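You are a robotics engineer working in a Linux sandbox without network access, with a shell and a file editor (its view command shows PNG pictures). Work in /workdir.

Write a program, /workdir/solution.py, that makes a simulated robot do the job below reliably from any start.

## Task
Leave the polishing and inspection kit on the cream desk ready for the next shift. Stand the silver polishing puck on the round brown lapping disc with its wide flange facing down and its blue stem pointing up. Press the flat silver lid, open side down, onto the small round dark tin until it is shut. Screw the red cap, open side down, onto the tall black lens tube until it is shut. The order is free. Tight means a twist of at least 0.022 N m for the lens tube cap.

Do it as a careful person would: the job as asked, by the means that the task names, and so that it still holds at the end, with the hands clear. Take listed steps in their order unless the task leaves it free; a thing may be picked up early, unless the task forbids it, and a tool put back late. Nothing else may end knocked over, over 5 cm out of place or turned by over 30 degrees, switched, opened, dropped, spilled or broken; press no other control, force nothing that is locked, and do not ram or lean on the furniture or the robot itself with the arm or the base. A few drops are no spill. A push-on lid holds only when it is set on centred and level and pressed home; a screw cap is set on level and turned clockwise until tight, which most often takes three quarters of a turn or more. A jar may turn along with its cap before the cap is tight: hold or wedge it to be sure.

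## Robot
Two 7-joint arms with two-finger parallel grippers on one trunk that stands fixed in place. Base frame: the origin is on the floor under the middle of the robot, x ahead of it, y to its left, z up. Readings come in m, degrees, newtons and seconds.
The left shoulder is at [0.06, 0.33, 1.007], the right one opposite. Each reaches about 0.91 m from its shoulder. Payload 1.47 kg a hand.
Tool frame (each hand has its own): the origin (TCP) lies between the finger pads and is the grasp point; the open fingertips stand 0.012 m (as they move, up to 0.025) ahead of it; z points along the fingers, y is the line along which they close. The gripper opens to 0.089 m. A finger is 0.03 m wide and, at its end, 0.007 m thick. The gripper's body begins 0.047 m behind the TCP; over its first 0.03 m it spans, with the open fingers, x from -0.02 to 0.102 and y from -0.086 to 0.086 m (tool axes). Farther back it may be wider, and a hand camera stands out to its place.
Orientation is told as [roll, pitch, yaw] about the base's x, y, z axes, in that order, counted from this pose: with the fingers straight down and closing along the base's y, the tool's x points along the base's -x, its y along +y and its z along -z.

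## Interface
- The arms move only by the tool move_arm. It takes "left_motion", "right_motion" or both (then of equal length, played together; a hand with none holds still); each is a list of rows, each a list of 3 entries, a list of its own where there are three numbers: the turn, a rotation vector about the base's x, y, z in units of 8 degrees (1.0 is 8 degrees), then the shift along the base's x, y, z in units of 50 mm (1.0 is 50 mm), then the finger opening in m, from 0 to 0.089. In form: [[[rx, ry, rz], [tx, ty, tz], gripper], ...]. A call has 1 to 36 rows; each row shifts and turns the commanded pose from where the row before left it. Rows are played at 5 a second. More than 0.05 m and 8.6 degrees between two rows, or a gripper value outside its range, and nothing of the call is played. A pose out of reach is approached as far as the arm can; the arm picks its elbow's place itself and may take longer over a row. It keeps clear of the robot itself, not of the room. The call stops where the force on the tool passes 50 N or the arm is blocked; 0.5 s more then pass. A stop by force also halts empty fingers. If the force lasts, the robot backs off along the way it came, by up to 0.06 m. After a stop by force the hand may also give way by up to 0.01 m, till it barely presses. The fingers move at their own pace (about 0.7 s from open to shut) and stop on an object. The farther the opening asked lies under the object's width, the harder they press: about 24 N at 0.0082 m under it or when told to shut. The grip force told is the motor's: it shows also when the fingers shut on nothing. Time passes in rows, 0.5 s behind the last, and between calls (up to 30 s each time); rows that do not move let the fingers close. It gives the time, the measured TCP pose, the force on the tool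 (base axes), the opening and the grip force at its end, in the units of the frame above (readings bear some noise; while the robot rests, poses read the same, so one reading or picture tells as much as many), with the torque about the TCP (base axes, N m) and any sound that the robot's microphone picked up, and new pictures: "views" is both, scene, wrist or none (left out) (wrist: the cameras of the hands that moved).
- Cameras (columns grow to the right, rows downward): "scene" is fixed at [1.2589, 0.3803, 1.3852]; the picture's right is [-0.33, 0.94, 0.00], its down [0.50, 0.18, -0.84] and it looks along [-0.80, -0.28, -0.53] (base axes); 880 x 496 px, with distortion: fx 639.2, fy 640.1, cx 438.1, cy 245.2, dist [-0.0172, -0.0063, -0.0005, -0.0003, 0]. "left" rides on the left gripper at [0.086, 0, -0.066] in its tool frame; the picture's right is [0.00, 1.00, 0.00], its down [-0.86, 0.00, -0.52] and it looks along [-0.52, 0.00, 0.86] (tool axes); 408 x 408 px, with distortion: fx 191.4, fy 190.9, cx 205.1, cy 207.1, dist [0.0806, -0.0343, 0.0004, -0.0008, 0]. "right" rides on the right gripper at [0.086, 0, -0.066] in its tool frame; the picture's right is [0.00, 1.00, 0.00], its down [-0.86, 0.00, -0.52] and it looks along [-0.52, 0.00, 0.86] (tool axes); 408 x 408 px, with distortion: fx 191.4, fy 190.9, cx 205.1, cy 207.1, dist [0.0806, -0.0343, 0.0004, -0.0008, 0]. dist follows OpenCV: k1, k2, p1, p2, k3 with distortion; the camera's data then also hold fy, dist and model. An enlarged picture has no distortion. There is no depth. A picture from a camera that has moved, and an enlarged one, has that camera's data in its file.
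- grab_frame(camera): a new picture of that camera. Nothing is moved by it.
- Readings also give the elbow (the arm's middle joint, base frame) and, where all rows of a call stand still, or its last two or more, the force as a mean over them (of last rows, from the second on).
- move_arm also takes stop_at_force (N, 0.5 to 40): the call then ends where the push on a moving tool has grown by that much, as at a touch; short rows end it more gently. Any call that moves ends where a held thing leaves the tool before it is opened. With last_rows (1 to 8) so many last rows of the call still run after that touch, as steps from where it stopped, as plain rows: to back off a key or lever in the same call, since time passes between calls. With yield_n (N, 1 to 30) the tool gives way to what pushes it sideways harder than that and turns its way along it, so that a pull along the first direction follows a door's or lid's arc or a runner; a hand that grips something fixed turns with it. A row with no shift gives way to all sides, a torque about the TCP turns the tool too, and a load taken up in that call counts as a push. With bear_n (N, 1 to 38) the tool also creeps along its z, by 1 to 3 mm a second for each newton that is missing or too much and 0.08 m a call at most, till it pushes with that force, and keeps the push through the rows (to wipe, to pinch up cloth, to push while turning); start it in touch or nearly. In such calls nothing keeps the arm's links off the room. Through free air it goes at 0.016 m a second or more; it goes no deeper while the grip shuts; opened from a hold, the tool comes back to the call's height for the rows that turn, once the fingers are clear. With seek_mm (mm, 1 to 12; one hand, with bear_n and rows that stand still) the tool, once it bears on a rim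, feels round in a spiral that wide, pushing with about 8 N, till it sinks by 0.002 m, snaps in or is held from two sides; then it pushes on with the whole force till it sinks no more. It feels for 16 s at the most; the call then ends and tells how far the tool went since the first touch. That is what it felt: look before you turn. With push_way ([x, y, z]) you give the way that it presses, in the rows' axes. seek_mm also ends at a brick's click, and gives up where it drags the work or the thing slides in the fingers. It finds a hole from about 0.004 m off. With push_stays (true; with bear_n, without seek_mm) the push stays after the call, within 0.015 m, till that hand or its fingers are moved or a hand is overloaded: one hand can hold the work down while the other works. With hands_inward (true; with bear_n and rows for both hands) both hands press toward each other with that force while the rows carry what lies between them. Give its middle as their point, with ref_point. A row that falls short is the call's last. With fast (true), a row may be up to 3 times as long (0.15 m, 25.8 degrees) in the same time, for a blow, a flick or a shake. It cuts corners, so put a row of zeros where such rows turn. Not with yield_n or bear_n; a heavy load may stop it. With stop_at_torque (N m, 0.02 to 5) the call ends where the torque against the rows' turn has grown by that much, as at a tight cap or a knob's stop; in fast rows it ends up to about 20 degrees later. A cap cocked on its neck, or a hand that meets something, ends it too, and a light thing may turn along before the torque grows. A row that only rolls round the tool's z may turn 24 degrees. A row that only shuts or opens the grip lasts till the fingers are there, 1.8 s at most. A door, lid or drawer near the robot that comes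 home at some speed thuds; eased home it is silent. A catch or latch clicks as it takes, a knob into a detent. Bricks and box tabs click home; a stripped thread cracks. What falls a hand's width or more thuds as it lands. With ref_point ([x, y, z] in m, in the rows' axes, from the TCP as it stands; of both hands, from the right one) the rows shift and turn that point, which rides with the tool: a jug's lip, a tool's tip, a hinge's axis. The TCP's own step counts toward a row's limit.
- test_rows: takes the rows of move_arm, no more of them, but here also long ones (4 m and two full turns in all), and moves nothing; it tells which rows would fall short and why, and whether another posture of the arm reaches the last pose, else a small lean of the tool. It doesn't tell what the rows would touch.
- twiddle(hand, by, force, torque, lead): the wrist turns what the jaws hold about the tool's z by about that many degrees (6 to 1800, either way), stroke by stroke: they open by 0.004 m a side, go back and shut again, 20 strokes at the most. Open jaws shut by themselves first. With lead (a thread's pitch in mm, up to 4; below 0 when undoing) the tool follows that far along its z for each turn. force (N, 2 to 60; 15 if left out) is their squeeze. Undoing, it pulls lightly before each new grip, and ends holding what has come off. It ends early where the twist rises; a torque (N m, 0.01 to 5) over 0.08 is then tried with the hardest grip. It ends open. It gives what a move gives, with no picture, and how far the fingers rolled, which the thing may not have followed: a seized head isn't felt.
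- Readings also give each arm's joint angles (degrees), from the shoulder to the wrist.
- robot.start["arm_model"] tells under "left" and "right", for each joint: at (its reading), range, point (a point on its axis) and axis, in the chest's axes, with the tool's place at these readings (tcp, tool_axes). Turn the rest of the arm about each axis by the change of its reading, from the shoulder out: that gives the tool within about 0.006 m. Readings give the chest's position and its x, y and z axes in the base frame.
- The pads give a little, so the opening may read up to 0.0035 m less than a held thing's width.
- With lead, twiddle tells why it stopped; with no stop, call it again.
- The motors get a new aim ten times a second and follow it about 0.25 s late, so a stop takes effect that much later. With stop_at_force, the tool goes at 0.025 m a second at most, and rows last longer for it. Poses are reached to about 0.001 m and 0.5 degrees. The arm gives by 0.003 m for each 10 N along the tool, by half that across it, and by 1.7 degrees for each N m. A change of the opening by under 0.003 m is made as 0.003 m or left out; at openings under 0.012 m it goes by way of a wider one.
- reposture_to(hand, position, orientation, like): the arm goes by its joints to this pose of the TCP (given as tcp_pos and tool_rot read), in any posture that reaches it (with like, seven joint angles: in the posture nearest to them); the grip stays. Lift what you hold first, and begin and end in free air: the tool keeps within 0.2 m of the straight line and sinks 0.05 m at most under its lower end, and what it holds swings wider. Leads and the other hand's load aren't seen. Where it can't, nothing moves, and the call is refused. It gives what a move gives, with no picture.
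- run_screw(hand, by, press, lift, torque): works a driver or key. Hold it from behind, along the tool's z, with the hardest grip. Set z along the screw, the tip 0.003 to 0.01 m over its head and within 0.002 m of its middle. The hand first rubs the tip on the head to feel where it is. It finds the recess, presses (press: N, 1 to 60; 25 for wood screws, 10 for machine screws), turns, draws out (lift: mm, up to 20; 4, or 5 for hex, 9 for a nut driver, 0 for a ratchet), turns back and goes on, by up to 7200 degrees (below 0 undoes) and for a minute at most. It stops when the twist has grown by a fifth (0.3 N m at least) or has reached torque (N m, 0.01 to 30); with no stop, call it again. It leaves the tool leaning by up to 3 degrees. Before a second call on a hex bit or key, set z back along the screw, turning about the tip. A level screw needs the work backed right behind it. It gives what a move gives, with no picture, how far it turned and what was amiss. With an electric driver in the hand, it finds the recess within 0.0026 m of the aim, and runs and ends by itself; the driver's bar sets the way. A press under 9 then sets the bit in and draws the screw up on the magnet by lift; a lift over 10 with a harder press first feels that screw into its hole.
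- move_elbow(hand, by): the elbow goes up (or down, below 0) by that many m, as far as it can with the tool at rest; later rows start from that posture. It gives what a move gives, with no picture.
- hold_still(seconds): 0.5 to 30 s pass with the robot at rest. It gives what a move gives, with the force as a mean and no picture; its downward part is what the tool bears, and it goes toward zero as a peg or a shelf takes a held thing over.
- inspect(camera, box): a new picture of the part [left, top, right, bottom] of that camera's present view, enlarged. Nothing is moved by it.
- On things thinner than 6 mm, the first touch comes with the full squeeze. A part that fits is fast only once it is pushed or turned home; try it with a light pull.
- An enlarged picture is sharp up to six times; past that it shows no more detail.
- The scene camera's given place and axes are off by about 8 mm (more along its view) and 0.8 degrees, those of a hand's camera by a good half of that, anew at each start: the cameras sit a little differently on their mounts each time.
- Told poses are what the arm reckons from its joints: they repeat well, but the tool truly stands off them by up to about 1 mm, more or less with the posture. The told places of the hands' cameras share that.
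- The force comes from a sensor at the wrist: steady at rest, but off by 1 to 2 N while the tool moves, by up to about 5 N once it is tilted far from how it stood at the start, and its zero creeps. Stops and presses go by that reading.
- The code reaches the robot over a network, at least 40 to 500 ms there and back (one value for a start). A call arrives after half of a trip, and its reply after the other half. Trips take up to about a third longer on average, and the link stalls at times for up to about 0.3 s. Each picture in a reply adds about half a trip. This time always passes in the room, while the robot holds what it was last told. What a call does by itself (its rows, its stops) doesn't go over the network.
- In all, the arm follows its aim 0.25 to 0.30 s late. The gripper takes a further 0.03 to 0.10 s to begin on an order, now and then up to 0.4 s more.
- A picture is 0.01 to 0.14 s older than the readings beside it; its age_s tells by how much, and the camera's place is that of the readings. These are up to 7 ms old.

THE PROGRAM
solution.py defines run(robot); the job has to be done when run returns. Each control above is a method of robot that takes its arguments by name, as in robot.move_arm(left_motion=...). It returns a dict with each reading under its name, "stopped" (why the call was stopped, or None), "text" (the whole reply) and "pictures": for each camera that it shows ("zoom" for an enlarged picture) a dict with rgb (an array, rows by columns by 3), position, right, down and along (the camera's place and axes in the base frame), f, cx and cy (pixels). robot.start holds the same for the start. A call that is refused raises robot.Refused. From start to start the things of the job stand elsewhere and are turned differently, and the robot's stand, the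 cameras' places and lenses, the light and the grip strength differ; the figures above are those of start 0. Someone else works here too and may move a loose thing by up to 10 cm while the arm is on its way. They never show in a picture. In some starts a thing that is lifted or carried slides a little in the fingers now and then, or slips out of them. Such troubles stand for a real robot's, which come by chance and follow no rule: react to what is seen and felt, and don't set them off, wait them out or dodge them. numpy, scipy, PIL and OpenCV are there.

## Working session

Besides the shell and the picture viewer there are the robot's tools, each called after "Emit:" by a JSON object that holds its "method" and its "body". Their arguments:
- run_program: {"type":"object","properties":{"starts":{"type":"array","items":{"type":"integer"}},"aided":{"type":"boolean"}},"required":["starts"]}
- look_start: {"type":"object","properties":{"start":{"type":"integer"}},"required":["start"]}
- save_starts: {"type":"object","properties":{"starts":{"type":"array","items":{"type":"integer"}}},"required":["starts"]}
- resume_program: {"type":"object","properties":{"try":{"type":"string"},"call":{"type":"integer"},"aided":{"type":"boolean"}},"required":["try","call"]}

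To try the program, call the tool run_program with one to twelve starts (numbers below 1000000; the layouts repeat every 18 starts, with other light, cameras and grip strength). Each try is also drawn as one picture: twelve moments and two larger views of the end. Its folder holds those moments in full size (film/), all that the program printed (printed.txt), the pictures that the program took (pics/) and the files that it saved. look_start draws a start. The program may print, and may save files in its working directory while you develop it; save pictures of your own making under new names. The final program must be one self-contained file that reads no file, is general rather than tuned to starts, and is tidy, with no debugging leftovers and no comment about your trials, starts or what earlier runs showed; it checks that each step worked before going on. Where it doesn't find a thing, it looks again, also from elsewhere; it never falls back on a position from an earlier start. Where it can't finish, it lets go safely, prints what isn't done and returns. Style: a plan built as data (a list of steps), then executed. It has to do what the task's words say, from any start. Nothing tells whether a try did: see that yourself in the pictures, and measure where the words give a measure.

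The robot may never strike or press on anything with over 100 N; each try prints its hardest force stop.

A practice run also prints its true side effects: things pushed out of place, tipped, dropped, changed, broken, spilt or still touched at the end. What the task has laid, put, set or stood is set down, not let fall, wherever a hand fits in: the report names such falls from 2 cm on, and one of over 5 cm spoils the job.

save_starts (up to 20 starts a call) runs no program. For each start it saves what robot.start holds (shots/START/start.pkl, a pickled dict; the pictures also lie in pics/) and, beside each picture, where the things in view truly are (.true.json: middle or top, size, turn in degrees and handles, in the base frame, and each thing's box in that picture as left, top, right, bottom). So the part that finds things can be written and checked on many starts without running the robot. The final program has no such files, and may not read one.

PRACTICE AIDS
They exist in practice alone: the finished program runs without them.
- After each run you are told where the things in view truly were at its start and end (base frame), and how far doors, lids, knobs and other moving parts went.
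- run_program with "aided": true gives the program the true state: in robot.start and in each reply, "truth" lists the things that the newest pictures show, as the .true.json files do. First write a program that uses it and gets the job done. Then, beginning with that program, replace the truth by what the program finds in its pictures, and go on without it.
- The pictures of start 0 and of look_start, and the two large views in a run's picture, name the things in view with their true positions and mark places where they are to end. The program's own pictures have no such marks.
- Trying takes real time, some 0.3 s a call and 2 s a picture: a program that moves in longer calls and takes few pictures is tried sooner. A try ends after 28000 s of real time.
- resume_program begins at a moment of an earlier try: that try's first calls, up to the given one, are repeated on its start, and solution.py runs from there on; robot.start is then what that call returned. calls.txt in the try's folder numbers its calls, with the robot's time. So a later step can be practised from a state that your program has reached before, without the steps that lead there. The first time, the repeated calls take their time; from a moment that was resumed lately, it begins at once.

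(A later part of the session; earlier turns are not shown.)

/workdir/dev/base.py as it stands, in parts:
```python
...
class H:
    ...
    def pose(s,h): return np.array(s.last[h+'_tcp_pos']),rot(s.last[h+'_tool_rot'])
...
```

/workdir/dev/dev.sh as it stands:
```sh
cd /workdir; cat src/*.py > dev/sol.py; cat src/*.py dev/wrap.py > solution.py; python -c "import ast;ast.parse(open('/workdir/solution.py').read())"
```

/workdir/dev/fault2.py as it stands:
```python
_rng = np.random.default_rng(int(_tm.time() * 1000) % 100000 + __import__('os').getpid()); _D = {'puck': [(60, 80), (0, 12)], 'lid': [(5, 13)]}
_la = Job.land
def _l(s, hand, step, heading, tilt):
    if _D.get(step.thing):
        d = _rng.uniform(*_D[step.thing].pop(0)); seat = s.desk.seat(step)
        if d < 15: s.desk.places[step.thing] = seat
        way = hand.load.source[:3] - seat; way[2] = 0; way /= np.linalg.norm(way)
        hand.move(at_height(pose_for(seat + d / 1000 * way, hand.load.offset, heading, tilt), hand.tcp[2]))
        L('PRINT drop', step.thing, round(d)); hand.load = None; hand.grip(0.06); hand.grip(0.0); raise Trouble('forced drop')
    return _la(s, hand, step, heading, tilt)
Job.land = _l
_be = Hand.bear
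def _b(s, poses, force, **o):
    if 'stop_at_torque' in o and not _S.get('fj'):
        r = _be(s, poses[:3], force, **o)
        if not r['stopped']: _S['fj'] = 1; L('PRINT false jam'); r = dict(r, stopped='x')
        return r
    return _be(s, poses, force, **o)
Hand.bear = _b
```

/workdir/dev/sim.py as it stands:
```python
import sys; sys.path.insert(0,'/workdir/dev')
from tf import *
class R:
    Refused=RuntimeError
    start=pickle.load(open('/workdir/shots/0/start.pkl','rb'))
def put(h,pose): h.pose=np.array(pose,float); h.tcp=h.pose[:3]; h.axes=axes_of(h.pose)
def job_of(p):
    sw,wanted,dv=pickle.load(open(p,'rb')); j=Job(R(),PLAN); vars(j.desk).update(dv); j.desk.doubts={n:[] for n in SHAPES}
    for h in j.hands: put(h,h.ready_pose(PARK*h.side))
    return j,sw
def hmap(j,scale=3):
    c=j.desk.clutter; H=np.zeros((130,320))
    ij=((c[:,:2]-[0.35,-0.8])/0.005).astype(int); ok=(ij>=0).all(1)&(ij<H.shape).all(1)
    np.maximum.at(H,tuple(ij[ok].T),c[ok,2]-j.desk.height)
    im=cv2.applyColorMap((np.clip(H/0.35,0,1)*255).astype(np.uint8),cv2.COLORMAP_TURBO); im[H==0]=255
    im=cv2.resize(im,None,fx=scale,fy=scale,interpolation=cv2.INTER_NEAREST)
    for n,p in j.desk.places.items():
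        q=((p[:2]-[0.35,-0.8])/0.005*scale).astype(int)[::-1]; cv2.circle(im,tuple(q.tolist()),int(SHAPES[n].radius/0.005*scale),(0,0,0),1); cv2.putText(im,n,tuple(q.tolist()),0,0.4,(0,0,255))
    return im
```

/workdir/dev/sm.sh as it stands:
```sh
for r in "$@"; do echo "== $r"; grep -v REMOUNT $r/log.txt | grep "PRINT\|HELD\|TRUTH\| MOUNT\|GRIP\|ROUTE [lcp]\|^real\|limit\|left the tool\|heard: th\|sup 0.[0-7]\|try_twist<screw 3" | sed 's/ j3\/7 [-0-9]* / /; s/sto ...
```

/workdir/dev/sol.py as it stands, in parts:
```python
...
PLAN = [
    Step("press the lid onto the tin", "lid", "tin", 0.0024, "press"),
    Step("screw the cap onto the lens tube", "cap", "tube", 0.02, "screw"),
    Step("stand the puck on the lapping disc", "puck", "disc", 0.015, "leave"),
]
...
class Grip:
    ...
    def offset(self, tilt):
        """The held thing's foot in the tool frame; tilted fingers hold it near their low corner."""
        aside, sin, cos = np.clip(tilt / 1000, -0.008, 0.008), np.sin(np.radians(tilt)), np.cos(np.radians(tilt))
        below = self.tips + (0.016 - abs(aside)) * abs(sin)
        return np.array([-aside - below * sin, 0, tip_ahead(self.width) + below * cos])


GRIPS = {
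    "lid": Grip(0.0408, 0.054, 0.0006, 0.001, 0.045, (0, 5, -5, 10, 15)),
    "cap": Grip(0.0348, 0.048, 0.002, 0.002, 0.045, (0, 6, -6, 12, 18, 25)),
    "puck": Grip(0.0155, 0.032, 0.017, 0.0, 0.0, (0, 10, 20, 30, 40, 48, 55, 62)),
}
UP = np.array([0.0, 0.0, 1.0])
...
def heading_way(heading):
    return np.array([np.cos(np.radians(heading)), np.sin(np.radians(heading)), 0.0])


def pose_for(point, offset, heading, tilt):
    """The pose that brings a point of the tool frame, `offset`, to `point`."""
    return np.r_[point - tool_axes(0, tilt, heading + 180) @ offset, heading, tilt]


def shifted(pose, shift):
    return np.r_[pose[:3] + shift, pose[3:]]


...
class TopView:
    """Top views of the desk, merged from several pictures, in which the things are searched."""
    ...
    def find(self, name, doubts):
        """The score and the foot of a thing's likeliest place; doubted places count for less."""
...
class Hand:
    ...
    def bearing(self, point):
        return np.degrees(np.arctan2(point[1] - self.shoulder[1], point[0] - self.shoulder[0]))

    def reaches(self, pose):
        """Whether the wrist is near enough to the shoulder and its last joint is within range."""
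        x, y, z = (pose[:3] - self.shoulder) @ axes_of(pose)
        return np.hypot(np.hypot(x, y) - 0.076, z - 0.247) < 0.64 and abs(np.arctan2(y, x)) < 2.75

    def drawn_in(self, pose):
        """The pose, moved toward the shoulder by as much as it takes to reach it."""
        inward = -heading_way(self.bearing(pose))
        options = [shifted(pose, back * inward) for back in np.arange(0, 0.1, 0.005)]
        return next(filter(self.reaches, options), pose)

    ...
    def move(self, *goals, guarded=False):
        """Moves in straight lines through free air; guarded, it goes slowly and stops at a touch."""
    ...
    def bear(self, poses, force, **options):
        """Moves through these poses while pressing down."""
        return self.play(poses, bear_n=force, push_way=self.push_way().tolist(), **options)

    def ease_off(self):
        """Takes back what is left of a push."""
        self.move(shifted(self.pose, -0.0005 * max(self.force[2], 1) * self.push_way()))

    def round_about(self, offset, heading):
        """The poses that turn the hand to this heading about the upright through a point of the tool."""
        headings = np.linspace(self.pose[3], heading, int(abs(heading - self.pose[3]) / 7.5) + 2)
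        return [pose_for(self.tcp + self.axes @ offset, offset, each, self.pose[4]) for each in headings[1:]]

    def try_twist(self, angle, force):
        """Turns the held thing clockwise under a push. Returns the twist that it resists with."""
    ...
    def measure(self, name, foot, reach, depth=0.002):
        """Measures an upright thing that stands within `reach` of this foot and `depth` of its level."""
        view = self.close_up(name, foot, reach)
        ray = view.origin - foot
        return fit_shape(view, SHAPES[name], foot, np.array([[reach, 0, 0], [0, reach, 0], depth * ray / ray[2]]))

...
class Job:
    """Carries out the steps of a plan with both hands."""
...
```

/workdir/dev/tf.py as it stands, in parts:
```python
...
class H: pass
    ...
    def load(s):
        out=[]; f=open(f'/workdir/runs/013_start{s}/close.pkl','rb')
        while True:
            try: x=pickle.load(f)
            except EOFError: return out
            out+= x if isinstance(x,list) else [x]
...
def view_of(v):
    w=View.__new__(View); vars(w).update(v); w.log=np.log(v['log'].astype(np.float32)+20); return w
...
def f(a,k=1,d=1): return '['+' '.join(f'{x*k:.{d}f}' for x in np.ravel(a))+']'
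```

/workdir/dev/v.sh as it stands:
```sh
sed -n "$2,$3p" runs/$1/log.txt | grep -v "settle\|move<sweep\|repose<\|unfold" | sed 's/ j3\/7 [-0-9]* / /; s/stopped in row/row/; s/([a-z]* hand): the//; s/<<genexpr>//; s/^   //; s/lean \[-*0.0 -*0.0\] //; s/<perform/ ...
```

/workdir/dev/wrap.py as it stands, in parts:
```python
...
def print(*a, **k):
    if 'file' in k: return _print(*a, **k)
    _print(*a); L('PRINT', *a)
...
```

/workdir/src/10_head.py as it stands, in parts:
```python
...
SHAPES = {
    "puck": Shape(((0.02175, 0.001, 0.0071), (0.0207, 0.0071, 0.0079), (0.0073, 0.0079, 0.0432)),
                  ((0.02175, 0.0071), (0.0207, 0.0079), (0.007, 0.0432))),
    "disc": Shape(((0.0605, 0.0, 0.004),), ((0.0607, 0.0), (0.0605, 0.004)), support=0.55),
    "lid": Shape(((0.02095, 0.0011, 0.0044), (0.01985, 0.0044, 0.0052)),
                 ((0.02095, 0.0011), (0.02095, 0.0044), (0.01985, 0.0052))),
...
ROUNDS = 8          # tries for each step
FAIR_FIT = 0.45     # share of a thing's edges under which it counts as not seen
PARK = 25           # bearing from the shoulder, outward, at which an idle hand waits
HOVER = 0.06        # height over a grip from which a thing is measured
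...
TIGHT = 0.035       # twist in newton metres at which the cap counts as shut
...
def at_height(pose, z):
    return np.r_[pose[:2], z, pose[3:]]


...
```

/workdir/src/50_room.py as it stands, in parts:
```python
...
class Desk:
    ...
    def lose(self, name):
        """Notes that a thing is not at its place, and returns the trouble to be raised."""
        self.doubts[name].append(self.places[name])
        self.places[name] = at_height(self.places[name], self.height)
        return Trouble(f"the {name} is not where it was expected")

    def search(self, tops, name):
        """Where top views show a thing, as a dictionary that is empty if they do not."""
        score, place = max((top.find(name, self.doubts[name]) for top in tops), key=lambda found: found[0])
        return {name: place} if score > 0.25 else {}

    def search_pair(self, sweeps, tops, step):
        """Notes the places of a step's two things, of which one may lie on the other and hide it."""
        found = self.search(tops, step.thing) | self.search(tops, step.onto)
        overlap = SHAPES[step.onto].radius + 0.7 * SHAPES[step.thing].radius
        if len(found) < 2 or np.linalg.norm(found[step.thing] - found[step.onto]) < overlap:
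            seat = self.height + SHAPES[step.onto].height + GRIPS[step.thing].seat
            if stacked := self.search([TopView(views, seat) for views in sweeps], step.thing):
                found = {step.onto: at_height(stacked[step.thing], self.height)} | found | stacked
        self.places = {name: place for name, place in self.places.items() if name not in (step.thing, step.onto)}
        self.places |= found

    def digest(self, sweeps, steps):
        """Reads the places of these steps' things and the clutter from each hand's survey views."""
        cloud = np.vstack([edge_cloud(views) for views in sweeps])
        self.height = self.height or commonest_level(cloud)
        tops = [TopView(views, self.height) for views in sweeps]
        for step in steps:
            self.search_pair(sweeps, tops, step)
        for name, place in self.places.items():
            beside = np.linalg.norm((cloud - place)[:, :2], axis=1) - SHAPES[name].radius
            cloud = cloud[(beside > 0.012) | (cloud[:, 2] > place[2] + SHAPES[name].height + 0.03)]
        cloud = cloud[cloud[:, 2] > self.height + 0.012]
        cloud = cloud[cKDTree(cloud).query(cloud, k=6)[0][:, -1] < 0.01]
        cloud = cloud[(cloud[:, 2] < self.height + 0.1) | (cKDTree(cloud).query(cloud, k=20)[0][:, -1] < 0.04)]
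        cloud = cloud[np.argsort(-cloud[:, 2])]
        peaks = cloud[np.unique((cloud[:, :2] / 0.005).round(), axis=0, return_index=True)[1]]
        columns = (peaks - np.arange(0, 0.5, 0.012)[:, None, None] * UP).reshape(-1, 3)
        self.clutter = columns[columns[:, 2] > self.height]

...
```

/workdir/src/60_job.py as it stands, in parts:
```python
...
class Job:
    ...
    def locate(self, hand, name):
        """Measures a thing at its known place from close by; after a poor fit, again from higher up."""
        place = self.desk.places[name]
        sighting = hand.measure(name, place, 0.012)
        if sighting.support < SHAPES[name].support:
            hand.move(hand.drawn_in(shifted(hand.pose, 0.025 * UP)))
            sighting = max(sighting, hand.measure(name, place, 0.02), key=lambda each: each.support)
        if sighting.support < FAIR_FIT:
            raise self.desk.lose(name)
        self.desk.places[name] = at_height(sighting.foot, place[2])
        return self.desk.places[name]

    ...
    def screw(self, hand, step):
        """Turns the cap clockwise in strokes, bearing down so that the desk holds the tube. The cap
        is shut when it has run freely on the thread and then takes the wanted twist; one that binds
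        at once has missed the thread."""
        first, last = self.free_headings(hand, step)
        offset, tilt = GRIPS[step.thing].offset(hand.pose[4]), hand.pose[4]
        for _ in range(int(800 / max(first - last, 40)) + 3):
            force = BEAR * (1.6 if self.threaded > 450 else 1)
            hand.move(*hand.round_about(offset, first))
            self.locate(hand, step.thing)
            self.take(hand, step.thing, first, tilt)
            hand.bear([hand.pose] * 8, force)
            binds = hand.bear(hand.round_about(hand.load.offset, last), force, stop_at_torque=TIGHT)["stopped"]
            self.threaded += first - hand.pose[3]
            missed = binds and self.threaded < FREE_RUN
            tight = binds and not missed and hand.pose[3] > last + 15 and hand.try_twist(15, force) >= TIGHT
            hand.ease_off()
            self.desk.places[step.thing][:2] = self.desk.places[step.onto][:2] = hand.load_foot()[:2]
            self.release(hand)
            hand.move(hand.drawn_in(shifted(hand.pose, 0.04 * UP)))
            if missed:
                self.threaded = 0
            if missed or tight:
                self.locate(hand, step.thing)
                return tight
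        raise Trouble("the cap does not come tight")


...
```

```bash
cd /workdir; cat > dev/t11.py <<'E'
import sys; sys.path.insert(0,'/workdir/dev')
from sim import *
import json,re
j=Job(R(),PLAN)
def can(h,name,p):
    g=GRIPS[name]; p=np.r_[p[:2],0.75]
    return any(h.reaches(q) and h.reaches(shifted(q,0.03*UP)) for t in g.tilts for sw in (0,-20,20) for q in [pose_for(p,g.offset(t),h.bearing(p)+sw,t)])
N={'polishing puck':'puck','lapping disc':'disc','gel tin':'tin','gel tin lid':'lid','extra long lens tube':'tube','lens tube cap':'cap'}
rng=np.random.default_rng(0)
for s in range(18):
    P={}
    for fn in glob.glob(f'/workdir/shots/{s}/**/*.true.json',recursive=True):
        d=json.load(open(fn)); d=d if isinstance(d,list) else d.get('things',d)
        for t in d:
            if t['name'] in N and 'centre' in t: P[N[t['name']]]=np.array(t['centre'])
    out=[]
    for a,b in (('puck','disc'),('lid','tin'),('cap','tube')):
        if a not in P or b not in P: out.append(a+' ?'); continue
        r=[]
        for mv in (a,b):
            n=[0,0]
            for i in range(100):
                Q=dict(P); Q[mv]=P[mv]+rng.uniform(.05,.1)*heading_way(rng.uniform(0,360))
                if not any(can(h,a,Q[a]) and can(h,a,Q[b]) for h in j.hands):
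                    n[0 if any(can(h,a,Q[a]) for h in j.hands) and any(can(h,a,Q[b]) for h in j.hands) else 1]+=1
            r.append(f'{n[0]}/{n[1]}')
        out.append(f'{a}{f(P[a][:2],1000,0)} {b}{f(P[b][:2],1000,0)} '+' '.join(r))
    print(s,' | '.join(out))
E
python dev/t11.py; grep -h "TRUTH" runs/0{1[6-9],2[0-9],31}_*/log.txt | python -c "
import sys,re,numpy as np,collections
" ; for r in runs/02[04]_*; do echo -n "$r: "; python - $r <<'E'
import sys,re,numpy as np
out=[]
for l in open(sys.argv[1]+'/log.txt'):
    m=re.match(r'\s+TRUTH (\w+) \[(.*?)\] \[(.*?)\]',l)
    if m:
        a,b=(np.array(eval(m[i])) for i in (2,3))
        if abs(a[2]-b[2])<0.002 and np.linalg.norm(a-b)>0.015: out.append(f'{m[1]} {np.round((b-a)[:2]*1000)}')
print(out)
E
done
```

```text
0 puck[727 172] disc[556 165] 0/0 0/0 | lid[525 -170] tin[657 57] 0/0 0/0 | cap[515 -350] tube[599 -352] 0/0 0/0
1 puck[784 145] disc[600 134] 0/0 0/0 | lid[637 -170] tin[629 -114] 0/0 0/0 | cap[627 -350] tube[530 -153] 0/0 0/0
2 puck[849 -42] disc[702 92] 0/27 0/0 | lid[701 -220] tin[652 -96] 0/0 0/0 | cap[691 -400] tube[598 -381] 0/0 0/0
3 puck[844 125] disc[653 105] 0/2 0/0 | lid[530 -220] tin[641 -21] 0/0 0/0 | cap[520 -400] tube[682 -524] 0/0 0/0
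4 puck[717 125] disc[589 81] 0/0 0/0 | lid[580 -55] tin[640 -51] 0/0 0/0 | cap[570 -235] tube[693 -203] 0/0 0/0
5 puck[699 179] disc[569 187] 0/0 0/0 | lid[580 -71] tin[562 70] 0/0 0/0 | cap[570 -251] tube[570 -186] 0/0 0/0
6 puck[819 143] disc[584 123] 0/0 0/0 | lid[527 -170] tin[555 -117] 0/0 0/0 | cap[517 -350] tube[642 -356] 0/0 0/0
7 puck[553 66] disc[680 154] 0/0 0/0 | lid[580 -90] tin[646 -31] 0/0 0/0 | cap[570 -270] tube[542 -47] 0/0 0/0
8 puck[781 188] disc[655 137] 0/0 0/0 | lid[580 -72] tin[679 -192] 0/0 0/0 | cap[570 -252] tube[563 -364] 0/0 0/0
9 puck[618 178] disc[547 270] 0/0 0/0 | lid[580 -133] tin[583 118] 0/0 0/0 | cap[570 -313] tube[630 -147] 0/0 0/0
10 puck[748 187] disc[593 55] 0/0 0/0 | lid[651 -170] tin[713 -176] 0/0 0/0 | cap[641 -350] tube[563 -401] 0/0 0/0
11 puck[653 170] disc[788 181] 0/0 0/0 | lid[636 -170] tin[600 1] 0/0 0/0 | cap[626 -350] tube[520 -156] 0/0 0/0
12 puck[694 179] disc[566 105] 0/0 0/0 | lid[580 -93] tin[656 -234] 0/0 0/0 | cap[570 -273] tube[555 -168] 0/0 0/0
13 puck[771 35] disc[591 89] 0/0 0/0 | lid[580 -207] tin[595 -72] 0/0 0/0 | cap[570 -387] tube[640 -242] 0/0 0/0
14 puck[586 300] disc[675 165] 0/0 0/0 | lid[580 -59] tin[545 62] 0/0 0/0 | cap[570 -239] tube[729 -329] 0/0 0/0
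15 puck[649 140] disc[756 155] 0/0 0/0 | lid[539 -170] tin[597 -27] 0/0 0/0 | cap[529 -350] tube[591 -212] 0/0 0/0
16 puck[753 151] disc[635 129] 0/0 0/0 | lid[580 -100] tin[627 -6] 0/0 0/0 | cap[570 -280] tube[544 -163] 0/0 0/0
17 puck[695 -83] disc[683 131] 0/0 0/0 | lid[680 -170] tin[589 -107] 0/0 0/0 | cap[670 -350] tube[673 -450] 0/0 0/0
runs/020_start20: []
runs/020_start22: []
runs/020_start36: []
runs/020_start39: []
runs/020_start42: ['puck [ 78. -14.]']
runs/020_start44: []
runs/020_start46: []
runs/020_start47: []
runs/020_start48: []
runs/020_start49: []
runs/020_start51: ['puck [10. 39.]', 'puck [ 7. 27.]']
runs/020_start53: []
runs/024_start55: []
runs/024_start56: []
runs/024_start57: []
runs/024_start58: []
runs/024_start59: []
runs/024_start61: []
runs/024_start63: []
runs/024_start65: []
runs/024_start66: ['puck [  3. -17.]', 'puck [  7. -37.]']
runs/024_start68: ['puck [-12. -67.]']
runs/024_start70: []
runs/024_start72: ['puck [ 27. -50.]', 'puck [ 17. -33.]']
```

```bash
cd /workdir; python - <<'E'
import glob,re,numpy as np
for r in sorted(glob.glob('runs/0[23]*/log.txt')):
    F=[]
    for l in open(r):
        m=re.match(r'\s+FIT (\d+) (\w+) \[(.*?)\] d \[(.*?)\] sup ([\d.]+)(?:.* true \[(.*?)\] ([\d.]+) (\d+))?',l)
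        if m: F.append((int(m[1]),m[2],np.array(m[3].split(),float),float(m[5]),np.array(eval(m[6]))*1000 if m[6] else None,m[8],np.array(m[4].split(),float)))
    for a,b in zip(F,F[1:]):
        thr=0.55 if a[1]=='disc' else 0.72
        if a[0]>12 and a[1]==b[1] and a[3]<thr and max(a[3],b[3])>=0.4 and np.linalg.norm((a[2]-a[6])-(b[2]-b[6]))<0.3 and a[4] is not None:
            best=max(a,b,key=lambda x:x[3])
            print(r[5:16],a[0],a[1],a[3],b[3],'apart %.1f'%np.linalg.norm((a[2]-b[2])[:2]),'err %.1f'%np.linalg.norm(best[2][:2]-best[4]),'tilt',a[5])
E
```

```text
Traceback (most recent call last):
  File "<stdin>", line 6, in <module>
ValueError: could not convert string to float: '-9.0]'
```

```bash
cd /workdir; python - <<'E'
import glob,re,numpy as np
for r in sorted(glob.glob('runs/0[23]*/log.txt')):
    F=[]
    for l in open(r):
        m=re.match(r'\s+FIT (\d+) (\w+) \[([^\]]*)\] d \[([^\]]*)\].*? sup ([\d.]+)(?:.* true \[(.*?)\] ([\d.]+) (\d+))?',l)
        if m: F.append((int(m[1]),m[2],np.array(m[3].split(),float),float(m[5]),np.array(eval(m[6]))*1000 if m[6] else None,m[8],np.array(m[4].split(),float)))
    for a,b in zip(F,F[1:]):
        thr=0.55 if a[1]=='disc' else 0.72
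        if a[0]>12 and a[1]==b[1] and a[3]<thr and max(a[3],b[3])>=0.4 and np.linalg.norm((a[2]-a[6])-(b[2]-b[6]))<0.3 and a[4] is not None:
            best=max(a,b,key=lambda x:x[3])
            print(r[5:16],a[0],a[1],a[3],b[3],'apart %.1f'%np.linalg.norm((a[2]-b[2])[:2]),'err %.1f'%np.linalg.norm(best[2][:2]-best[4]),'tilt',a[5])
E
```

```text
028_start72 31 puck 0.56 0.53 apart 0.4 err 2.8 tilt 8
028_start72 33 puck 0.54 0.56 apart 0.2 err 2.8 tilt 8
028_start72 35 puck 0.54 0.56 apart 0.2 err 2.9 tilt 8
028_start72 36 puck 0.56 0.54 apart 0.1 err 2.9 tilt 8
028_start72 37 puck 0.54 0.53 apart 0.2 err 2.8 tilt 8
029_start74 23 lid 0.3 0.95 apart 21.7 err 1.0 tilt 0
029_start81 25 lid 0.64 0.66 apart 1.2 err 2.2 tilt 0
029_start86 40 puck 0.36 0.47 apart 15.2 err 137.6 tilt 0
029_start86 43 puck 0.42 0.49 apart 14.6 err 127.7 tilt 0
029_start86 45 puck 0.43 0.46 apart 0.6 err 141.8 tilt 0
031_start81 26 lid 0.49 0.52 apart 2.8 err 10.3 tilt 0
031_start81 30 puck 0.55 0.61 apart 0.4 err 2.9 tilt 7
031_start81 33 lid 0.5 0.57 apart 10.3 err 212.8 tilt 0
031_start81 41 lid 0.4 0.48 apart 10.7 err 214.9 tilt 0
031_start81 45 lid 0.4 0.31 apart 0.6 err 370.1 tilt 0
031_start81 49 lid 0.46 0.51 apart 9.3 err 212.5 tilt 0
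031_start81 54 lid 0.49 0.49 apart 9.1 err 211.6 tilt 0
031_start86 23 lid 0.35 0.47 apart 2.2 err 34.1 tilt 33
031_start86 27 cap 0.67 0.97 apart 0.6 err 1.8 tilt 0
031_start86 29 cap 0.66 0.64 apart 0.3 err 2.2 tilt 0
031_start86 33 lid 0.53 0.53 apart 0.9 err 3.5 tilt 25
031_start86 35 puck 0.67 0.68 apart 0.5 err 1.8 tilt 7
```

```bash
cd /workdir; grep -h "FIT \([1-9]\|1[0-2]\) " runs/0[123]*/log.txt | sed 's/.*FIT [0-9]* \([a-z]*\).*sup \([0-9.]*\).*/\2 \1/' | sort -n | head -12 | tr '\n' ' '; echo; grep -h "FIT [0-9]* disc" runs/0[23]*/log.txt | sed 's/.*sup \([0-9.]*\).*/\1/' | sort -n | head -12 | tr '\n' ' '; cat dev/ed.py
cp -r src old/src_e
python - <<'E'
import sys; sys.path.insert(0,'/workdir/dev')
def rep(fn,a,b):
    s=open(fn).read(); assert s.count(a)==1,(fn,a); open(fn,'w').write(s.replace(a,b))
s=open('/workdir/src/50_room.py').read()
i=s.index('    def search(self'); k=s.index('    def digest(')
s=s[:i]+'''    def search(self, tops, name):
        """The score and the foot of a thing's likeliest place in these top views."""
        return max((top.find(name, self.doubts[name]) for top in tops), key=lambda found: found[0])

    def search_pair(self, sweeps, tops, step):
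        """Notes the places of a step's two things, of which one may lie on the other and hide it."""
        seat = self.height + SHAPES[step.onto].height + GRIPS[step.thing].seat
        found = {name: self.search(tops, name) for name in (step.thing, step.onto)}
        score, stacked = self.search([TopView(views, seat) for views in sweeps], step.thing)
        if score > 0.8 * found[step.thing][0]:
            if found[step.onto][0] < SEEN:
                found[step.onto] = (score, at_height(stacked, self.height))
            aside = np.linalg.norm((stacked - found[step.onto][1])[:2])
            if aside < SHAPES[step.onto].radius + SHAPES[step.thing].radius / 2:
                found[step.thing] = (score, stacked)
        for name, (score, place) in found.items():
            self.places.pop(name, None)
            if score >= SEEN:
                self.places[name] = place

'''+s[k:]
open('/workdir/src/50_room.py','w').write(s)
rep('/workdir/src/10_head.py','FAIR_FIT = 0.45     # share of a thing\'s edges under which it counts as not seen\n','SEEN = 0.25         # score in a top view from which a thing counts as found\nFAIR_FIT = 0.5      # share of a thing\'s edges that a close view has to bear out at the least\n')
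rep('/workdir/src/60_job.py','''        """Measures a thing at its known place from close by; after a poor fit, again from higher up."""
        place = self.desk.places[name]
        sighting = hand.measure(name, place, 0.012)
        if sighting.support < SHAPES[name].support:
            hand.move(hand.drawn_in(shifted(hand.pose, 0.025 * UP)))
            sighting = max(sighting, hand.measure(name, place, 0.02), key=lambda each: each.support)
        if sighting.support < FAIR_FIT:
            raise self.desk.lose(name)
''','''        """Measures a thing at its known place from close by. After a poor fit it looks again from
        higher up; two poor fits count only if they agree."""
        place, good = self.desk.places[name], SHAPES[name].support
        sighting = first = hand.measure(name, place, 0.012)
        if first.support < good:
            hand.move(hand.drawn_in(shifted(hand.pose, 0.025 * UP)))
            second = hand.measure(name, place, 0.02)
            agree = np.linalg.norm((second.foot - first.foot)[:2]) < 0.0016
            sighting = max(first, second, key=lambda each: each.support)
            if sighting.support < (FAIR_FIT if agree else good):
                raise self.desk.lose(name)
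''')
rep('/workdir/src/60_job.py','''            tight = binds and not missed and hand.pose[3] > last + 15 and hand.try_twist(15, force) >= TIGHT
            hand.ease_off()
''','''            tight = binds and not missed and hand.pose[3] > last + 15 and hand.try_twist(15, force) >= TIGHT
            if missed:
                hand.bear(hand.round_about(hand.load.offset, first), force / 3)
                self.threaded = 0
            hand.ease_off()
''')
rep('/workdir/src/60_job.py','''            if missed:
                self.threaded = 0
            if missed or tight:''','''            if missed or tight:''')
rep('/workdir/src/60_job.py','''at once has missed the thread."""''','''at once has missed the thread and is turned back."""''')
E
sh dev/dev.sh
cat > dev/t9.py <<'E'
import sys; sys.path.insert(0,'/workdir/dev')
from sim import *
from multiprocessing import Pool
def one(a):
    r,k=a
    fs=sorted(glob.glob(f'/workdir/runs/{r}/digest*.pkl'),key=lambda s:int(s.split('digest')[1][:-4]))
    j,sw=job_of(fs[k]); sw=[[view_of(v) for v in vs] for vs in sw]; j.desk.places={}
    t=time.time(); tops=[TopView(v,j.desk.height) for v in sw]
    for s in PLAN: j.desk.search_pair(sw,tops,s)
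    return ' '.join([r,fs[k][-6:],f'{time.time()-t:.0f}s']+[n+f(p,1000,0) for n,p in j.desk.places.items()])
cv2.setNumThreads(1)
for a in [('029_start81',-1),('029_start83',-1),('028_start72',3),('029_start74',2),('024_start66',1),('031_start81',2),('031_start81',6),('031_start81',9),('031_start81',12),('031_start86',2),('031_start86',6),('031_start83',2),('031_start74',3)]: print(one(a),flush=True)
E
python dev/t9.py
```

```text
0.20 tin 0.53 lid 0.53 lid 0.56 lid 0.58 lid 0.58 puck 0.59 lid 0.59 puck 0.61 lid 0.61 puck 0.64 lid 0.64 puck 
0.65 0.66 0.66 0.68 0.69 0.72 0.72 0.76 0.76 0.76 0.76 0.77 def sub(path, *pairs):
    path='/workdir/'+path; s=open(path).read()
    for a,b in pairs:
        assert s.count(a)==1, (path,a,s.count(a))
        s=s.replace(a,b)
    open(path,'w').write(s)
def span(path,a,b,new):
    path='/workdir/'+path; s=open(path).read(); i=s.index(a); j=s.index(b,i) if b else len(s)
    open(path,'w').write(s[:i]+new+s[j:])
029_start81 18.pkl 10s lid[590 120 768] tin[590 120 751] cap[629 -133 853] tube[626 -126 751] disc[546 272 751]
029_start83 18.pkl 10s lid[593 54 767] tin[593 54 750] cap[518 -161 852] tube[518 -161 750] disc[786 179 750]
028_start72 t4.pkl 10s lid[664 69 750] tin[614 169 750] cap[598 -347 852] tube[592 -337 750] puck[626 172 754] disc[557 166 750]
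029_start74 t3.pkl 10s lid[661 -111 767] tin[661 -111 750] cap[690 -401 750] tube[597 -379 750] puck[848 -42 750] disc[704 94 750]
024_start66 t2.pkl 9s lid[582 -90 752] tin[660 -234 752] cap[573 -270 752] tube[555 -168 752] puck[695 182 752] disc[568 107 752]
031_start81 t3.pkl 9s lid[572 137 751] tin[549 172 751] cap[570 -307 751] tube[632 -147 751] puck[619 180 751] disc[547 271 751]
031_start81 t7.pkl 9s lid[569 134 751] tin[549 172 751] cap[589 -154 853] tube[586 -147 751] puck[623 181 751] disc[547 271 751]
031_start81 10.pkl 8s lid[569 135 751] tin[548 173 751] cap[589 -153 853] tube[585 -146 751] puck[594 215 751] disc[546 273 751]
031_start81 13.pkl 8s lid[569 135 751] tin[549 172 751] cap[589 -154 853] tube[586 -146 751] puck[554 272 755] disc[547 271 751]
031_start86 t3.pkl 8s lid[537 41 750] tin[545 65 750] cap[570 -235 750] tube[728 -329 750] puck[588 299 750] disc[677 164 750]
031_start86 t7.pkl 8s lid[535 37 750] tin[550 64 750] cap[723 -325 852] tube[731 -333 750] puck[638 229 750] disc[677 164 750]
031_start83 t3.pkl 8s lid[598 -6 768] tin[598 -6 751] cap[625 -345 751] tube[520 -157 751] puck[652 172 751] disc[786 182 751]
031_start74 t4.pkl 8s lid[655 -105 767] tin[655 -105 750] cap[596 -382 852] tube[590 -377 750] puck[846 -43 750] disc[702 91 750]
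```

```bash
cd /workdir; grep "TRUTH puck\|PRINT" runs/029_start81/log.txt | tail -12 | cut -c1-140; grep "TRUTH puck" runs/029_start83/log.txt | tail -3 | cut -c1-140; grep DIGEST runs/029_start8[13]/log.txt | sed -n '18p;36p' | cut -c1-300
```

```text
PRINT trouble while trying to press the lid onto the tin: the tin was not found
PRINT trouble while trying to stand the puck on the lapping disc: the puck is not where it was expected
PRINT trouble while trying to press the lid onto the tin: the tin was not found
PRINT trouble while trying to stand the puck on the lapping disc: the puck was not found
PRINT trouble while trying to press the lid onto the tin: the tin was not found
PRINT trouble while trying to stand the puck on the lapping disc: the puck was not found
PRINT trouble while trying to press the lid onto the tin: the tin was not found
PRINT trouble while trying to stand the puck on the lapping disc: the puck was not found
PRINT trouble while trying to press the lid onto the tin: the tin was not found
PRINT trouble while trying to stand the puck on the lapping disc: the puck was not found
PRINT not done: press the lid onto the tin
PRINT not done: stand the puck on the lapping disc
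   TRUTH puck [0.455, 0.44, 1.152] [0.516, 0.51, 1.154] tilt 38
   TRUTH puck [0.516, 0.51, 1.154] [0.395, 0.486, 1.033] tilt 10
   TRUTH puck [0.395, 0.486, 1.033] [0.415, 0.493, 0.015] tilt 112
runs/029_start81/log.txt:   DIGEST 17s desk 0.7507 20862 {'cap': '[632 -141] e[1 0]', 'tube': '[633 -142] e[2 -1]', 'disc': '[546 272] e[-1 2]', 'lid': '[596 136] e[11 20]'}
runs/029_start83/log.txt:   DIGEST 17s desk 0.7505 19668 {'cap': '[518 -158] e[-2 1]', 'tube': '[519 -157] e[-1 2]', 'disc': '[786 179] e[-2 -2]', 'lid': '[598 64] e[4 8]'}
```

```bash
cd /workdir; for r in runs/01[6-9]_* runs/02[0-4]_* runs/031_*; do grep -B3 "slipped out" $r/log.txt | grep "^[0-9]* [0-9]*s " | tail -2 | awk -v r=${r#runs/} '{print r, $4, $5}'; done | sort | uniq | awk '{print $2}' | sort | uniq -c; sh dev/dev.sh; cat dev/fault2.py >> solution.py
```

```text
      3 grip<take<perform
     11 move<go<hover
      1 move<locate<set_on
      1 move<sweep<survey
      1 repose<sweep<survey
```

Emit:
{"method": "run_program", "body": {"starts": [81,86], "aided": true}}

```text
start 81: the program ran to its end; ended at 872 s after 482 calls; force stops 0; side effects: none; picture: runs/032_start81/film.png
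truly, at the start (base frame, m): polishing puck middle [0.618, 0.178, 0.771], turned -87.0 degrees; lapping disc middle [0.547, 0.27, 0.752], turned -84.0 degrees; gel tin middle [0.583, 0.118, 0.758], turned 99.0 degrees; extra long lens tube middle [0.63, -0.147, 0.8], turned -19.0 degrees; gel tin lid middle [0.58, -0.133, 0.752], turned -90.0 degrees; lens tube cap middle [0.57, -0.313, 0.756], turned -90.0 degrees; lens case middle [0.655, -0.403, 0.761], turned -90.0 degrees; parts box middle [0.76, -0.113, 0.775], turned -90.0 degrees
truly, at the end (base frame, m): polishing puck middle [0.547, 0.271, 0.775], turned -126.0 degrees; lapping disc middle [0.547, 0.27, 0.752], turned -84.0 degrees; gel tin middle [0.584, 0.117, 0.758], turned 99.0 degrees; extra long lens tube middle [0.625, -0.147, 0.8], turned -33.0 degrees; mounted lens middle [0.6, 0.503, 0.756], turned -90.0 degrees; microscope head middle [0.762, 0.363, 1.02], slid to 0.0238 (shut 0.0, open 0.024); parts box middle [0.672, -0.524, 0.8], turned -96.0 degrees; microscope zoom knob middle [0.786, 0.41, 1.01], turned to 0.0 degrees (shut 0.0, open 120.0); lens case middle [0.655, -0.403, 0.761], turned -90.0 degrees
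truly, parts that move: microscope head slides from 0 (shut) to 24 (open) mm: 23.8 at the start, 23.8 to 23.8 on the way, 23.8 at the end; stereo microscope power button slides from 0 (shut) to 2 (open) mm: -0 at the start, -0 to -0 on the way, -0 at the end; microscope zoom knob turns from 0 (shut) to 120 (open) degrees: 0 at the start, 0 to 0 on the way, 0 at the end
trouble while trying to press the lid onto the tin: forced drop
trouble while trying to screw the cap onto the lens tube: the cap slipped out of the fingers
trouble while trying to stand the puck on the lapping disc: forced drop
done: press the lid onto the tin
trouble while trying to screw the cap onto the lens tube: the tube is not where it was expected
trouble while trying to stand the puck on the lapping disc: forced drop
done: screw the cap onto the lens tube
done: stand the puck on the lapping disc

start 86: the program ran to its end; ended at 1173 s after 713 calls; force stops 0; side effects: none; picture: runs/032_start86/film.png
truly, at the start (base frame, m): polishing puck middle [0.586, 0.3, 0.771], turned -7.0 degrees; lapping disc middle [0.675, 0.165, 0.752], turned 123.0 degrees; gel tin middle [0.545, 0.062, 0.758], turned -105.0 degrees; extra long lens tube middle [0.729, -0.329, 0.8], turned -145.0 degrees; spare lamp supply current dial middle [0.444, 0.863, 0.848], turned to 0.0 degrees (shut 0.0, open 180.0); spare amplifier middle [0.62, 0.89, 1.03], turned -108.0 degrees; lens tube cap middle [0.57, -0.239, 0.756], turned -90.0 degrees; mounted lens middle [0.6, 0.503, 0.756], turned -90.0 degrees; spare lamp supply middle [0.62, 0.89, 0.85], turned -108.0 degrees; gel tin lid middle [0.58, -0.059, 0.752], turned -90.0 degrees; stereo microscope power button middle [0.633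, 0.433, 0.778], slid to -0.0 (shut 0.0, open 0.002); lens case middle [0.655, -0.33, 0.761], turned -90.0 degrees; microscope zoom knob middle [0.786, 0.41, 1.01], turned to 0.0 degrees (shut 0.0, open 120.0); microscope head middle [0.762, 0.363, 1.02], slid to 0.0238 (shut 0.0, open 0.024); parts box middle [0.672, -0.451, 0.8], turned -96.0 degrees
truly, at the end (base frame, m): polishing puck middle [0.676, 0.165, 0.775], turned 42.0 degrees; lapping disc middle [0.675, 0.165, 0.752], turned 123.0 degrees; gel tin middle [0.546, 0.062, 0.758], turned -105.0 degrees; extra long lens tube middle [0.729, -0.326, 0.8], turned -163.0 degrees; mounted lens middle [0.6, 0.503, 0.756], turned -90.0 degrees; microscope head middle [0.762, 0.363, 1.02], slid to 0.0238 (shut 0.0, open 0.024); parts box middle [0.672, -0.451, 0.8], turned -96.0 degrees; microscope zoom knob middle [0.786, 0.41, 1.01], turned to 0.0 degrees (shut 0.0, open 120.0); lens tube cap middle [0.729, -0.326, 0.856], turned -117.0 degrees; lens case middle [0.655, -0.33, 0.761], turned -90.0 degrees
truly, parts that move: spare lamp supply current dial turns from 0 (shut) to 180 (open) degrees: 0 at the start, 0 to 0 on the way, 0 at the end; stereo microscope power button slides from 0 (shut) to 2 (open) mm: -0 at the start, -0 to -0 on the way, -0 at the end; microscope zoom knob turns from 0 (shut) to 120 (open) degrees: 0 at the start, 0 to 0 on the way, 0 at the end; microscope head slides from 0 (shut) to 24 (open) mm: 23.8 at the start, 23.8 to 23.8 on the way, 23.8 at the end; microscope focus knob turns from 0 (shut) to 300 (open) degrees: 297.5 at the start, 297.5 to 297.5 on the way, 297.5 at the end
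trouble while trying to press the lid onto the tin: forced drop
trouble while trying to screw the cap onto the lens tube: the tube is not where it was expected
trouble while trying to stand the puck on the lapping disc: the puck is not where it was expected
done: press the lid onto the tin
done: screw the cap onto the lens tube
trouble while trying to stand the puck on the lapping disc: the puck slipped out of the fingers
trouble while trying to stand the puck on the lapping disc: the puck slipped out of the fingers
trouble while trying to stand the puck on the lapping disc: forced drop
trouble while trying to stand the puck on the lapping disc: the puck slipped out of the fingers
trouble while trying to stand the puck on the lapping disc: the puck slipped out of the fingers
trouble while trying to stand the puck on the lapping disc: forced drop
done: stand the puck on the lapping disc
```

```bash
cd /workdir; sh dev/sm.sh runs/032_start81 runs/032_start86; grep -n "false jam" runs/032_start81/log.txt runs/032_start86/log.txt
```

```text
== runs/032_start81
z750.0|z750.4|z750.0|z750.4|GRIP lid right [160.9 -5.0] room 11.6|FIT 13 lid [581.18 -132.72 751.24] d [-2.6 -3.2 1.0] sup 0.78 true [0.58, -0.133] 0.75 0|HELD lid [-1.0 1.0 -1.0] tilt 1|PRINT drop lid 11|TRUTH lid [0.585, 0.108, 0.788] [0.585, 0.108, 0.768]|TROUBLE press: forced drop|GRIP cap right [2.6 0.0] room 40.0|HELD cap [-1.9 1.3 -0.4]|GRIP cap right [17.7 0.0] room 10.6|HELD cap [0.4 -1.0 -0.1]|PRINT false jam|TRUTH tube [0.631, -0.147, 0.8] [0.624, -0.149, 0.8]|HELD cap [34.5 0.7 -24.4]|TROUBLE screw: the cap slipped out of the fingers|GRIP puck left [35.1 0.0] room 26.6|HELD puck [-0.6 -0.6 -0.1]|PRINT drop puck 61|TRUTH puck [0.584, 0.222, 0.816] [0.587, 0.219, 0.775] tilt 10|TROUBLE stand: forced drop|GRIP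 lid left [-81.9 -5.0] room 8.4|ROUTE lid +20  (0)|HELD lid [0.8 -0.2 -1.8]|GRIP lid left [-82.0 -5.0] room 8.4|DONE press|GRIP cap right [17.7 0.0] room 10.5|TRUTH tube [0.624, -0.148, 0.8] [0.586, -0.161, 0.824]|HELD cap [-2.8 1.0 0.3]|FIT 27 tube [619.62 -157.28 751.77] d [-11.8 -10.0 1.2] sup 0.10 true [0.585, -0.161] 0.774 0|TRUTH tube [0.585, -0.161, 0.824] [0.585, -0.161, 0.849]|FIT 28 tube [611.48 -159.48 750.97] d [-19.9 -12.2 0.4] sup 0.09 true [0.585, -0.161] 0.799 0|TROUBLE screw: the tube is not where it was expected|TRUTH tube [0.585, -0.161, 0.849] [0.624, -0.149, 0.848]|TRUTH tube [0.624, -0.149, 0.848] [0.624, -0.148, 0.824]|TRUTH tube [0.624, -0.148, 0.824] [0.624, -0.148, 0.8]|GRIP puck left [-11.6 0.0] room 17.4|FIT 29 puck [586.64 222.03 755.52] d [-1.2 0.6 0.9] sup 0.51 true [0.587, 0.219] 0.749 10|FIT 30 puck [585.84 222.20 754.59] d [-2.0 0.7 -0.0] sup 0.59 true [0.587, 0.219] 0.749 10|TRUTH puck [0.587, 0.219, 0.775] [0.585, 0.222, 0.776]|HELD puck [-0.7 -0.1 -0.8] tilt 1|PRINT drop puck 10|TRUTH puck [0.554, 0.262, 0.817] [0.553, 0.262, 0.775]|TROUBLE stand: forced drop|GRIP cap right [17.8 0.0] room 9.9|HELD cap [1.5 -1.0 -0.1]|HELD cap [-0.9 -0.4 0.0]|HELD cap [0.7 -0.3 -1.1]|DONE screw|GRIP puck left [-6.9 0.0] room 36.5|HELD puck [-1.0 -0.1 -0.3] tilt 1|GRIP puck left [-6.9 0.0] room 36.5|DONE stand|real 1597 cpu 156|
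== runs/032_start86
z748.8|z750.5|z748.8|z750.5|GRIP lid left [-36.7 0.0] room 39.5|HELD lid [-0.8 0.9 -0.0]|PRINT drop lid 9|TRUTH lid [0.547, 0.054, 0.788] [0.548, 0.054, 0.768]|TROUBLE press: forced drop|GRIP cap right [10.7 0.0] room 40.0|HELD cap [-0.8 0.2 0.5]|GRIP cap right [0.1 0.0] room 10.6|HELD cap [0.6 0.0 0.9]|PRINT false jam|TRUTH tube [0.729, -0.329, 0.8] [0.684, -0.329, 0.824]|HELD cap [-0.8 -0.1 1.2]|FIT 20 tube [717.87 -333.28 751.11] d [-11.7 -4.7 1.5] sup 0.20 true [0.684, -0.329] 0.774 0|TRUTH tube [0.684, -0.329, 0.824] [0.685, -0.328, 0.848]|FIT 21 tube [709.88 -333.32 751.43] d [-19.7 -4.7 1.8] sup 0.30 true [0.685, -0.328] 0.798 0|TROUBLE screw: the tube is not where it was expected|TRUTH tube [0.685, -0.328, 0.848] [0.729, -0.328, 0.848]|TRUTH tube [0.729, -0.328, 0.848] [0.729, -0.328, 0.824]|TRUTH tube [0.729, -0.328, 0.824] [0.729, -0.329, 0.8]|GRIP puck left [-23.4 0.0] room 25.7|TRUTH puck [0.586, 0.3, 0.771] [0.591, 0.394, 0.771]|TROUBLE stand: the puck is not where it was expected|GRIP lid left [-79.0 -5.0] room 8.4|HELD lid [-1.0 0.3 -0.7]|GRIP lid left [-79.0 -5.0] room 8.4|DONE press|GRIP cap right [0.1 0.0] room 10.6|HELD cap [0.2 -0.4 1.0]|HELD cap [0.2 0.5 -0.6] tilt 1|GRIP cap right [0.1 0.0] room 10.6|HELD cap [-1.2 -0.1 0.8]|HELD cap [0.6 -0.2 -0.1]|DONE screw|GRIP puck left [57.1 0.0] room 5.8|ROUTE puck +0 detour (2)|HELD puck [8.3 -12.0 -45.2]|TROUBLE stand: the puck slipped out of the fingers|GRIP puck left [37.1 0.0] room 10.7|ROUTE puck +0 detour (1)|HELD puck [29.9 -21.8 -45.1]|TROUBLE stand: the puck slipped out of the fingers|GRIP puck left [17.8 0.0] room 30.6|ROUTE puck +0 via (0)|HELD puck [-1.3 1.0 0.5]|PRINT drop puck 75|TRUTH puck [0.638, 0.23, 0.816] [0.633, 0.239, 0.771]|TROUBLE stand: forced drop|GRIP puck left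 [-89.2 0.0] room 13.2|ROUTE puck +50  (0)|HELD puck [0.6 0.7 -77.1]|TROUBLE stand: the puck slipped out of the fingers|GRIP puck left [-109.2 0.0] room 13.4|ROUTE puck +20  (0)|HELD puck [-2.9 -0.5 -62.0]|TROUBLE stand: the puck slipped out of the fingers|GRIP puck left [-98.9 0.0] room 13.8|ROUTE puck +20  (0)|HELD puck [0.6 1.1 -0.3] tilt 1|PRINT drop puck 8|TRUTH puck [0.672, 0.172, 0.816] [0.673, 0.173, 0.775]|TROUBLE stand: forced drop|GRIP puck left [-15.0 0.0] room 37.0|HELD puck [-0.5 0.7 0.3]|GRIP puck left [-15.0 0.0] room 37.0|DONE stand|real 2243 cpu 244|
runs/032_start81/log.txt:169:PRINT false jam
runs/032_start86/log.txt:173:PRINT false jam
```

```bash
cd /workdir; sh dev/v.sh 032_start86 150 200 150
```

```text
181 299s r grip<take 2 [571.3 -239.5 776.5] [0.2 0.0 -169.1] F [-0.2 0.4 -0.1] Tz 0.0 g 34.8 28.1 1 
REMOUNT left [0.8 2.4 0.3] [-0.36 -0.31 -0.32] z749.6
REMOUNT right [3.8 0.4 -4.1] [0.06 -0.11 -0.19] z749.6
HELD cap [-0.8 0.2 0.5] tilt 0
182 303s r move<go<hover 16 [682.5 -328.2 901.2] [0.1 0.1 179.8] F [0.1 0.2 -0.2] Tz 0.0 g 34.8 0 
FIT 16 tube [730.24 -328.71 750.98] d [2.9 -0.2 1.4] sup 0.99 true [0.729, -0.329] 0.75 0
184 304s r move<land<_l 3 [729.8 -328.6 901.3] [-0.2 -0.1 -179.7] F [-0.3 0.1 0.1] Tz 0.0 g 34.8 0 
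185 305s r move<touch_down<land 3 5 [730.0 -328.8 890.7] [-0.2 -0.1 -179.8] F [-0.1 0.2 0.1] Tz 0.0 g 34.8 0 
186 310s r touch_down<land<_l 29 3 [730.2 -329.1 878.6] [0.3 0.0 -179.8] F [0.1 0.2 0.7] Tz 0.0 g 34.8 0 row 22: force changed 
187 311s r grip<release<set_on 2 [730.2 -329.2 878.6] [0.3 0.0 -179.8] F [0.0 0.1 0.3] Tz 0.0 g 47.7 0.2 0 
GRIP cap right [0.1 0.0] bearing 0 room 10.6 0.7s
188 313s r grip<run 2 [730.2 -329.1 878.6] [0.3 0.0 -179.8] F [-0.1 0.4 0.0] Tz 0.0 g 47.7 0.1 0 
189 314s r move<go<hover 3 [729.7 -328.4 937.4] [-0.1 0.0 180.0] F [0.1 0.2 -0.9] Tz 0.0 g 47.7 0 
FIT 17 cap [731.07 -328.69 853.47] d [0.8 0.0 1.8] sup 1.00 true [0.729, -0.329] 0.852 0
191 319s r move<screw 21 [730.4 -328.5 936.9] [0.0 0.0 -25.2] F [-0.1 0.4 0.0] Tz -0.01 g 47.7 -147 
FIT 18 cap [729.50 -328.75 853.27] d [-1.6 -0.1 1.6] sup 0.99 true [0.729, -0.329] 0.852 0
193 320s r move<take<screw 1 [729.4 -329.0 938.4] [0.0 0.0 -25.1] F [-0.1 0.3 -0.1] Tz -0.01 g 47.7 -147 
194 323s r move<take<screw 13 5 [729.4 -328.7 874.6] [0.0 0.1 -24.7] F [-0.3 0.3 0.2] Tz 0.0 g 47.7 -146 
196 325s r grip<take<screw 2 [729.4 -328.7 876.7] [0.0 0.0 -25.2] F [0.1 0.6 -0.1] Tz 0.0 g 34.8 28.1 -146 
HELD cap [0.6 0.0 0.9] tilt 0
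197 328s r bear<_b<screw 8 13 [729.1 -329.2 876.6] [0.4 -0.7 -25.3] F [-0.2 0.2 13.7] Tz 0.01 g 34.8 -146 
198 329s r bear<_b<screw 3 13 0.035 [729.0 -328.7 876.5] [0.1 -0.8 -47.1] F [-1.1 -0.7 13.0] Tz 0.0 g 34.8 -125 
PRINT false jam
199 330s r bear<_b<screw 3 4.333333333333333 [729.4 -328.3 876.7] [-0.2 -0.6 -25.1] F [0.1 0.4 5.9] Tz -0.01 g 34.8 -146 
200 331s r move<ease_off<screw 1 [729.3 -328.4 876.7] [-0.2 -0.5 -25.1] F [0.8 0.5 2.8] Tz -0.01 g 34.8 -146 
201 332s r grip<release<screw 2 [728.4 -328.6 874.6] [-0.5 -0.2 -25.1] F [-0.2 0.0 0.1] Tz 0.01 g 47.7 0.0 -146 
202 333s r move<screw 2 [729.0 -327.9 915.0] [0.3 -0.2 -25.1] F [-0.1 0.3 -0.3] Tz 0.0 g 47.7 -147 
FIT 19 cap [729.49 -328.52 853.10] d [-0.1 0.1 1.5] sup 1.00 true [0.729, -0.329] 0.852 0
204 338s r move<take 21 [728.9 -328.5 914.5] [-0.4 0.2 -180.0] F [-0.1 0.5 0.0] Tz 0.0 g 47.7 -1 
205 340s r move<take 8 5 [729.3 -328.5 876.3] [0.3 -0.1 -179.9] F [0.4 0.3 0.1] Tz 0.0 g 47.7 0 
206 342s r grip<take 2 [729.3 -328.4 876.5] [0.2 -0.1 -179.9] F [0.3 0.1 0.3] Tz 0.01 g 34.4 27.8 0 
TRUTH tube [0.729, -0.329, 0.8] [0.684, -0.329, 0.824] tilt 0
HELD cap [-0.8 -0.1 1.2] tilt 0
207 344s r move<go<hover 6 [684.6 -328.8 900.1] [0.3 -0.1 -179.9] F [0.1 0.1 -0.4] Tz 0.0 g 34.4 0 
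FIT 20 tube [717.87 -333.28 751.11] d [-11.7 -4.7 1.5] sup 0.20 true [0.684, -0.329] 0.774 0
TRUTH tube [0.684, -0.329, 0.824] [0.685, -0.328, 0.848] tilt 0
209 345s r move<locate<set_on 2 [684.8 -328.9 924.6] [-0.4 0.1 -179.9] F [0.0 -0.2 -0.9] Tz 0.0 g 34.4 -1 
FIT 21 tube [709.88 -333.32 751.43] d [-19.7 -4.7 1.8] sup 0.30 true [0.685, -0.328] 0.798 0
PRINT  trying to screw the cap onto the lens tube: the tube is not where it was expected
TRUTH tube [0.685, -0.328, 0.848] [0.729, -0.328, 0.848] tilt 0
211 346s r move<go<put_down 5 [728.8 -328.1 924.4] [0.2 -0.2 -179.9] F [-0.1 0.2 -0.7] Tz -0.01 g 34.4 0 
TRUTH tube [0.729, -0.328, 0.848] [0.729, -0.328, 0.824] tilt 0
212 354s r touch_down<put_down<clear 36 3 [729.1 -328.2 900.2] [0.3 -0.2 -179.9] F [0.1 0.4 -0.6] Tz 0.0 g 34.4 0 
TRUTH tube [0.729, -0.328, 0.824] [0.729, -0.329, 0.8] tilt 0
213 362s r touch_down<put_down<clear 36 3 [729.2 -328.5 876.5] [0.2 -0.2 -179.9] F [-0.1 0.3 0.8] Tz 0.01 g 34.4 0 row 36: force changed 
214 363s r grip<release<put_down 2 [729.1 -328.5 876.5] [0.2 -0.2 -179.9] F [-0.3 0.3 0.2] Tz 0.0 g 47.7 0.2 0 
215 367s r move<go<clear 15 [439.3 -329.3 1076.8] [-0.2 -0.2 -179.9] F [0.1 0.2 -0.2] Tz 0.0 g 47.7 0 
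```

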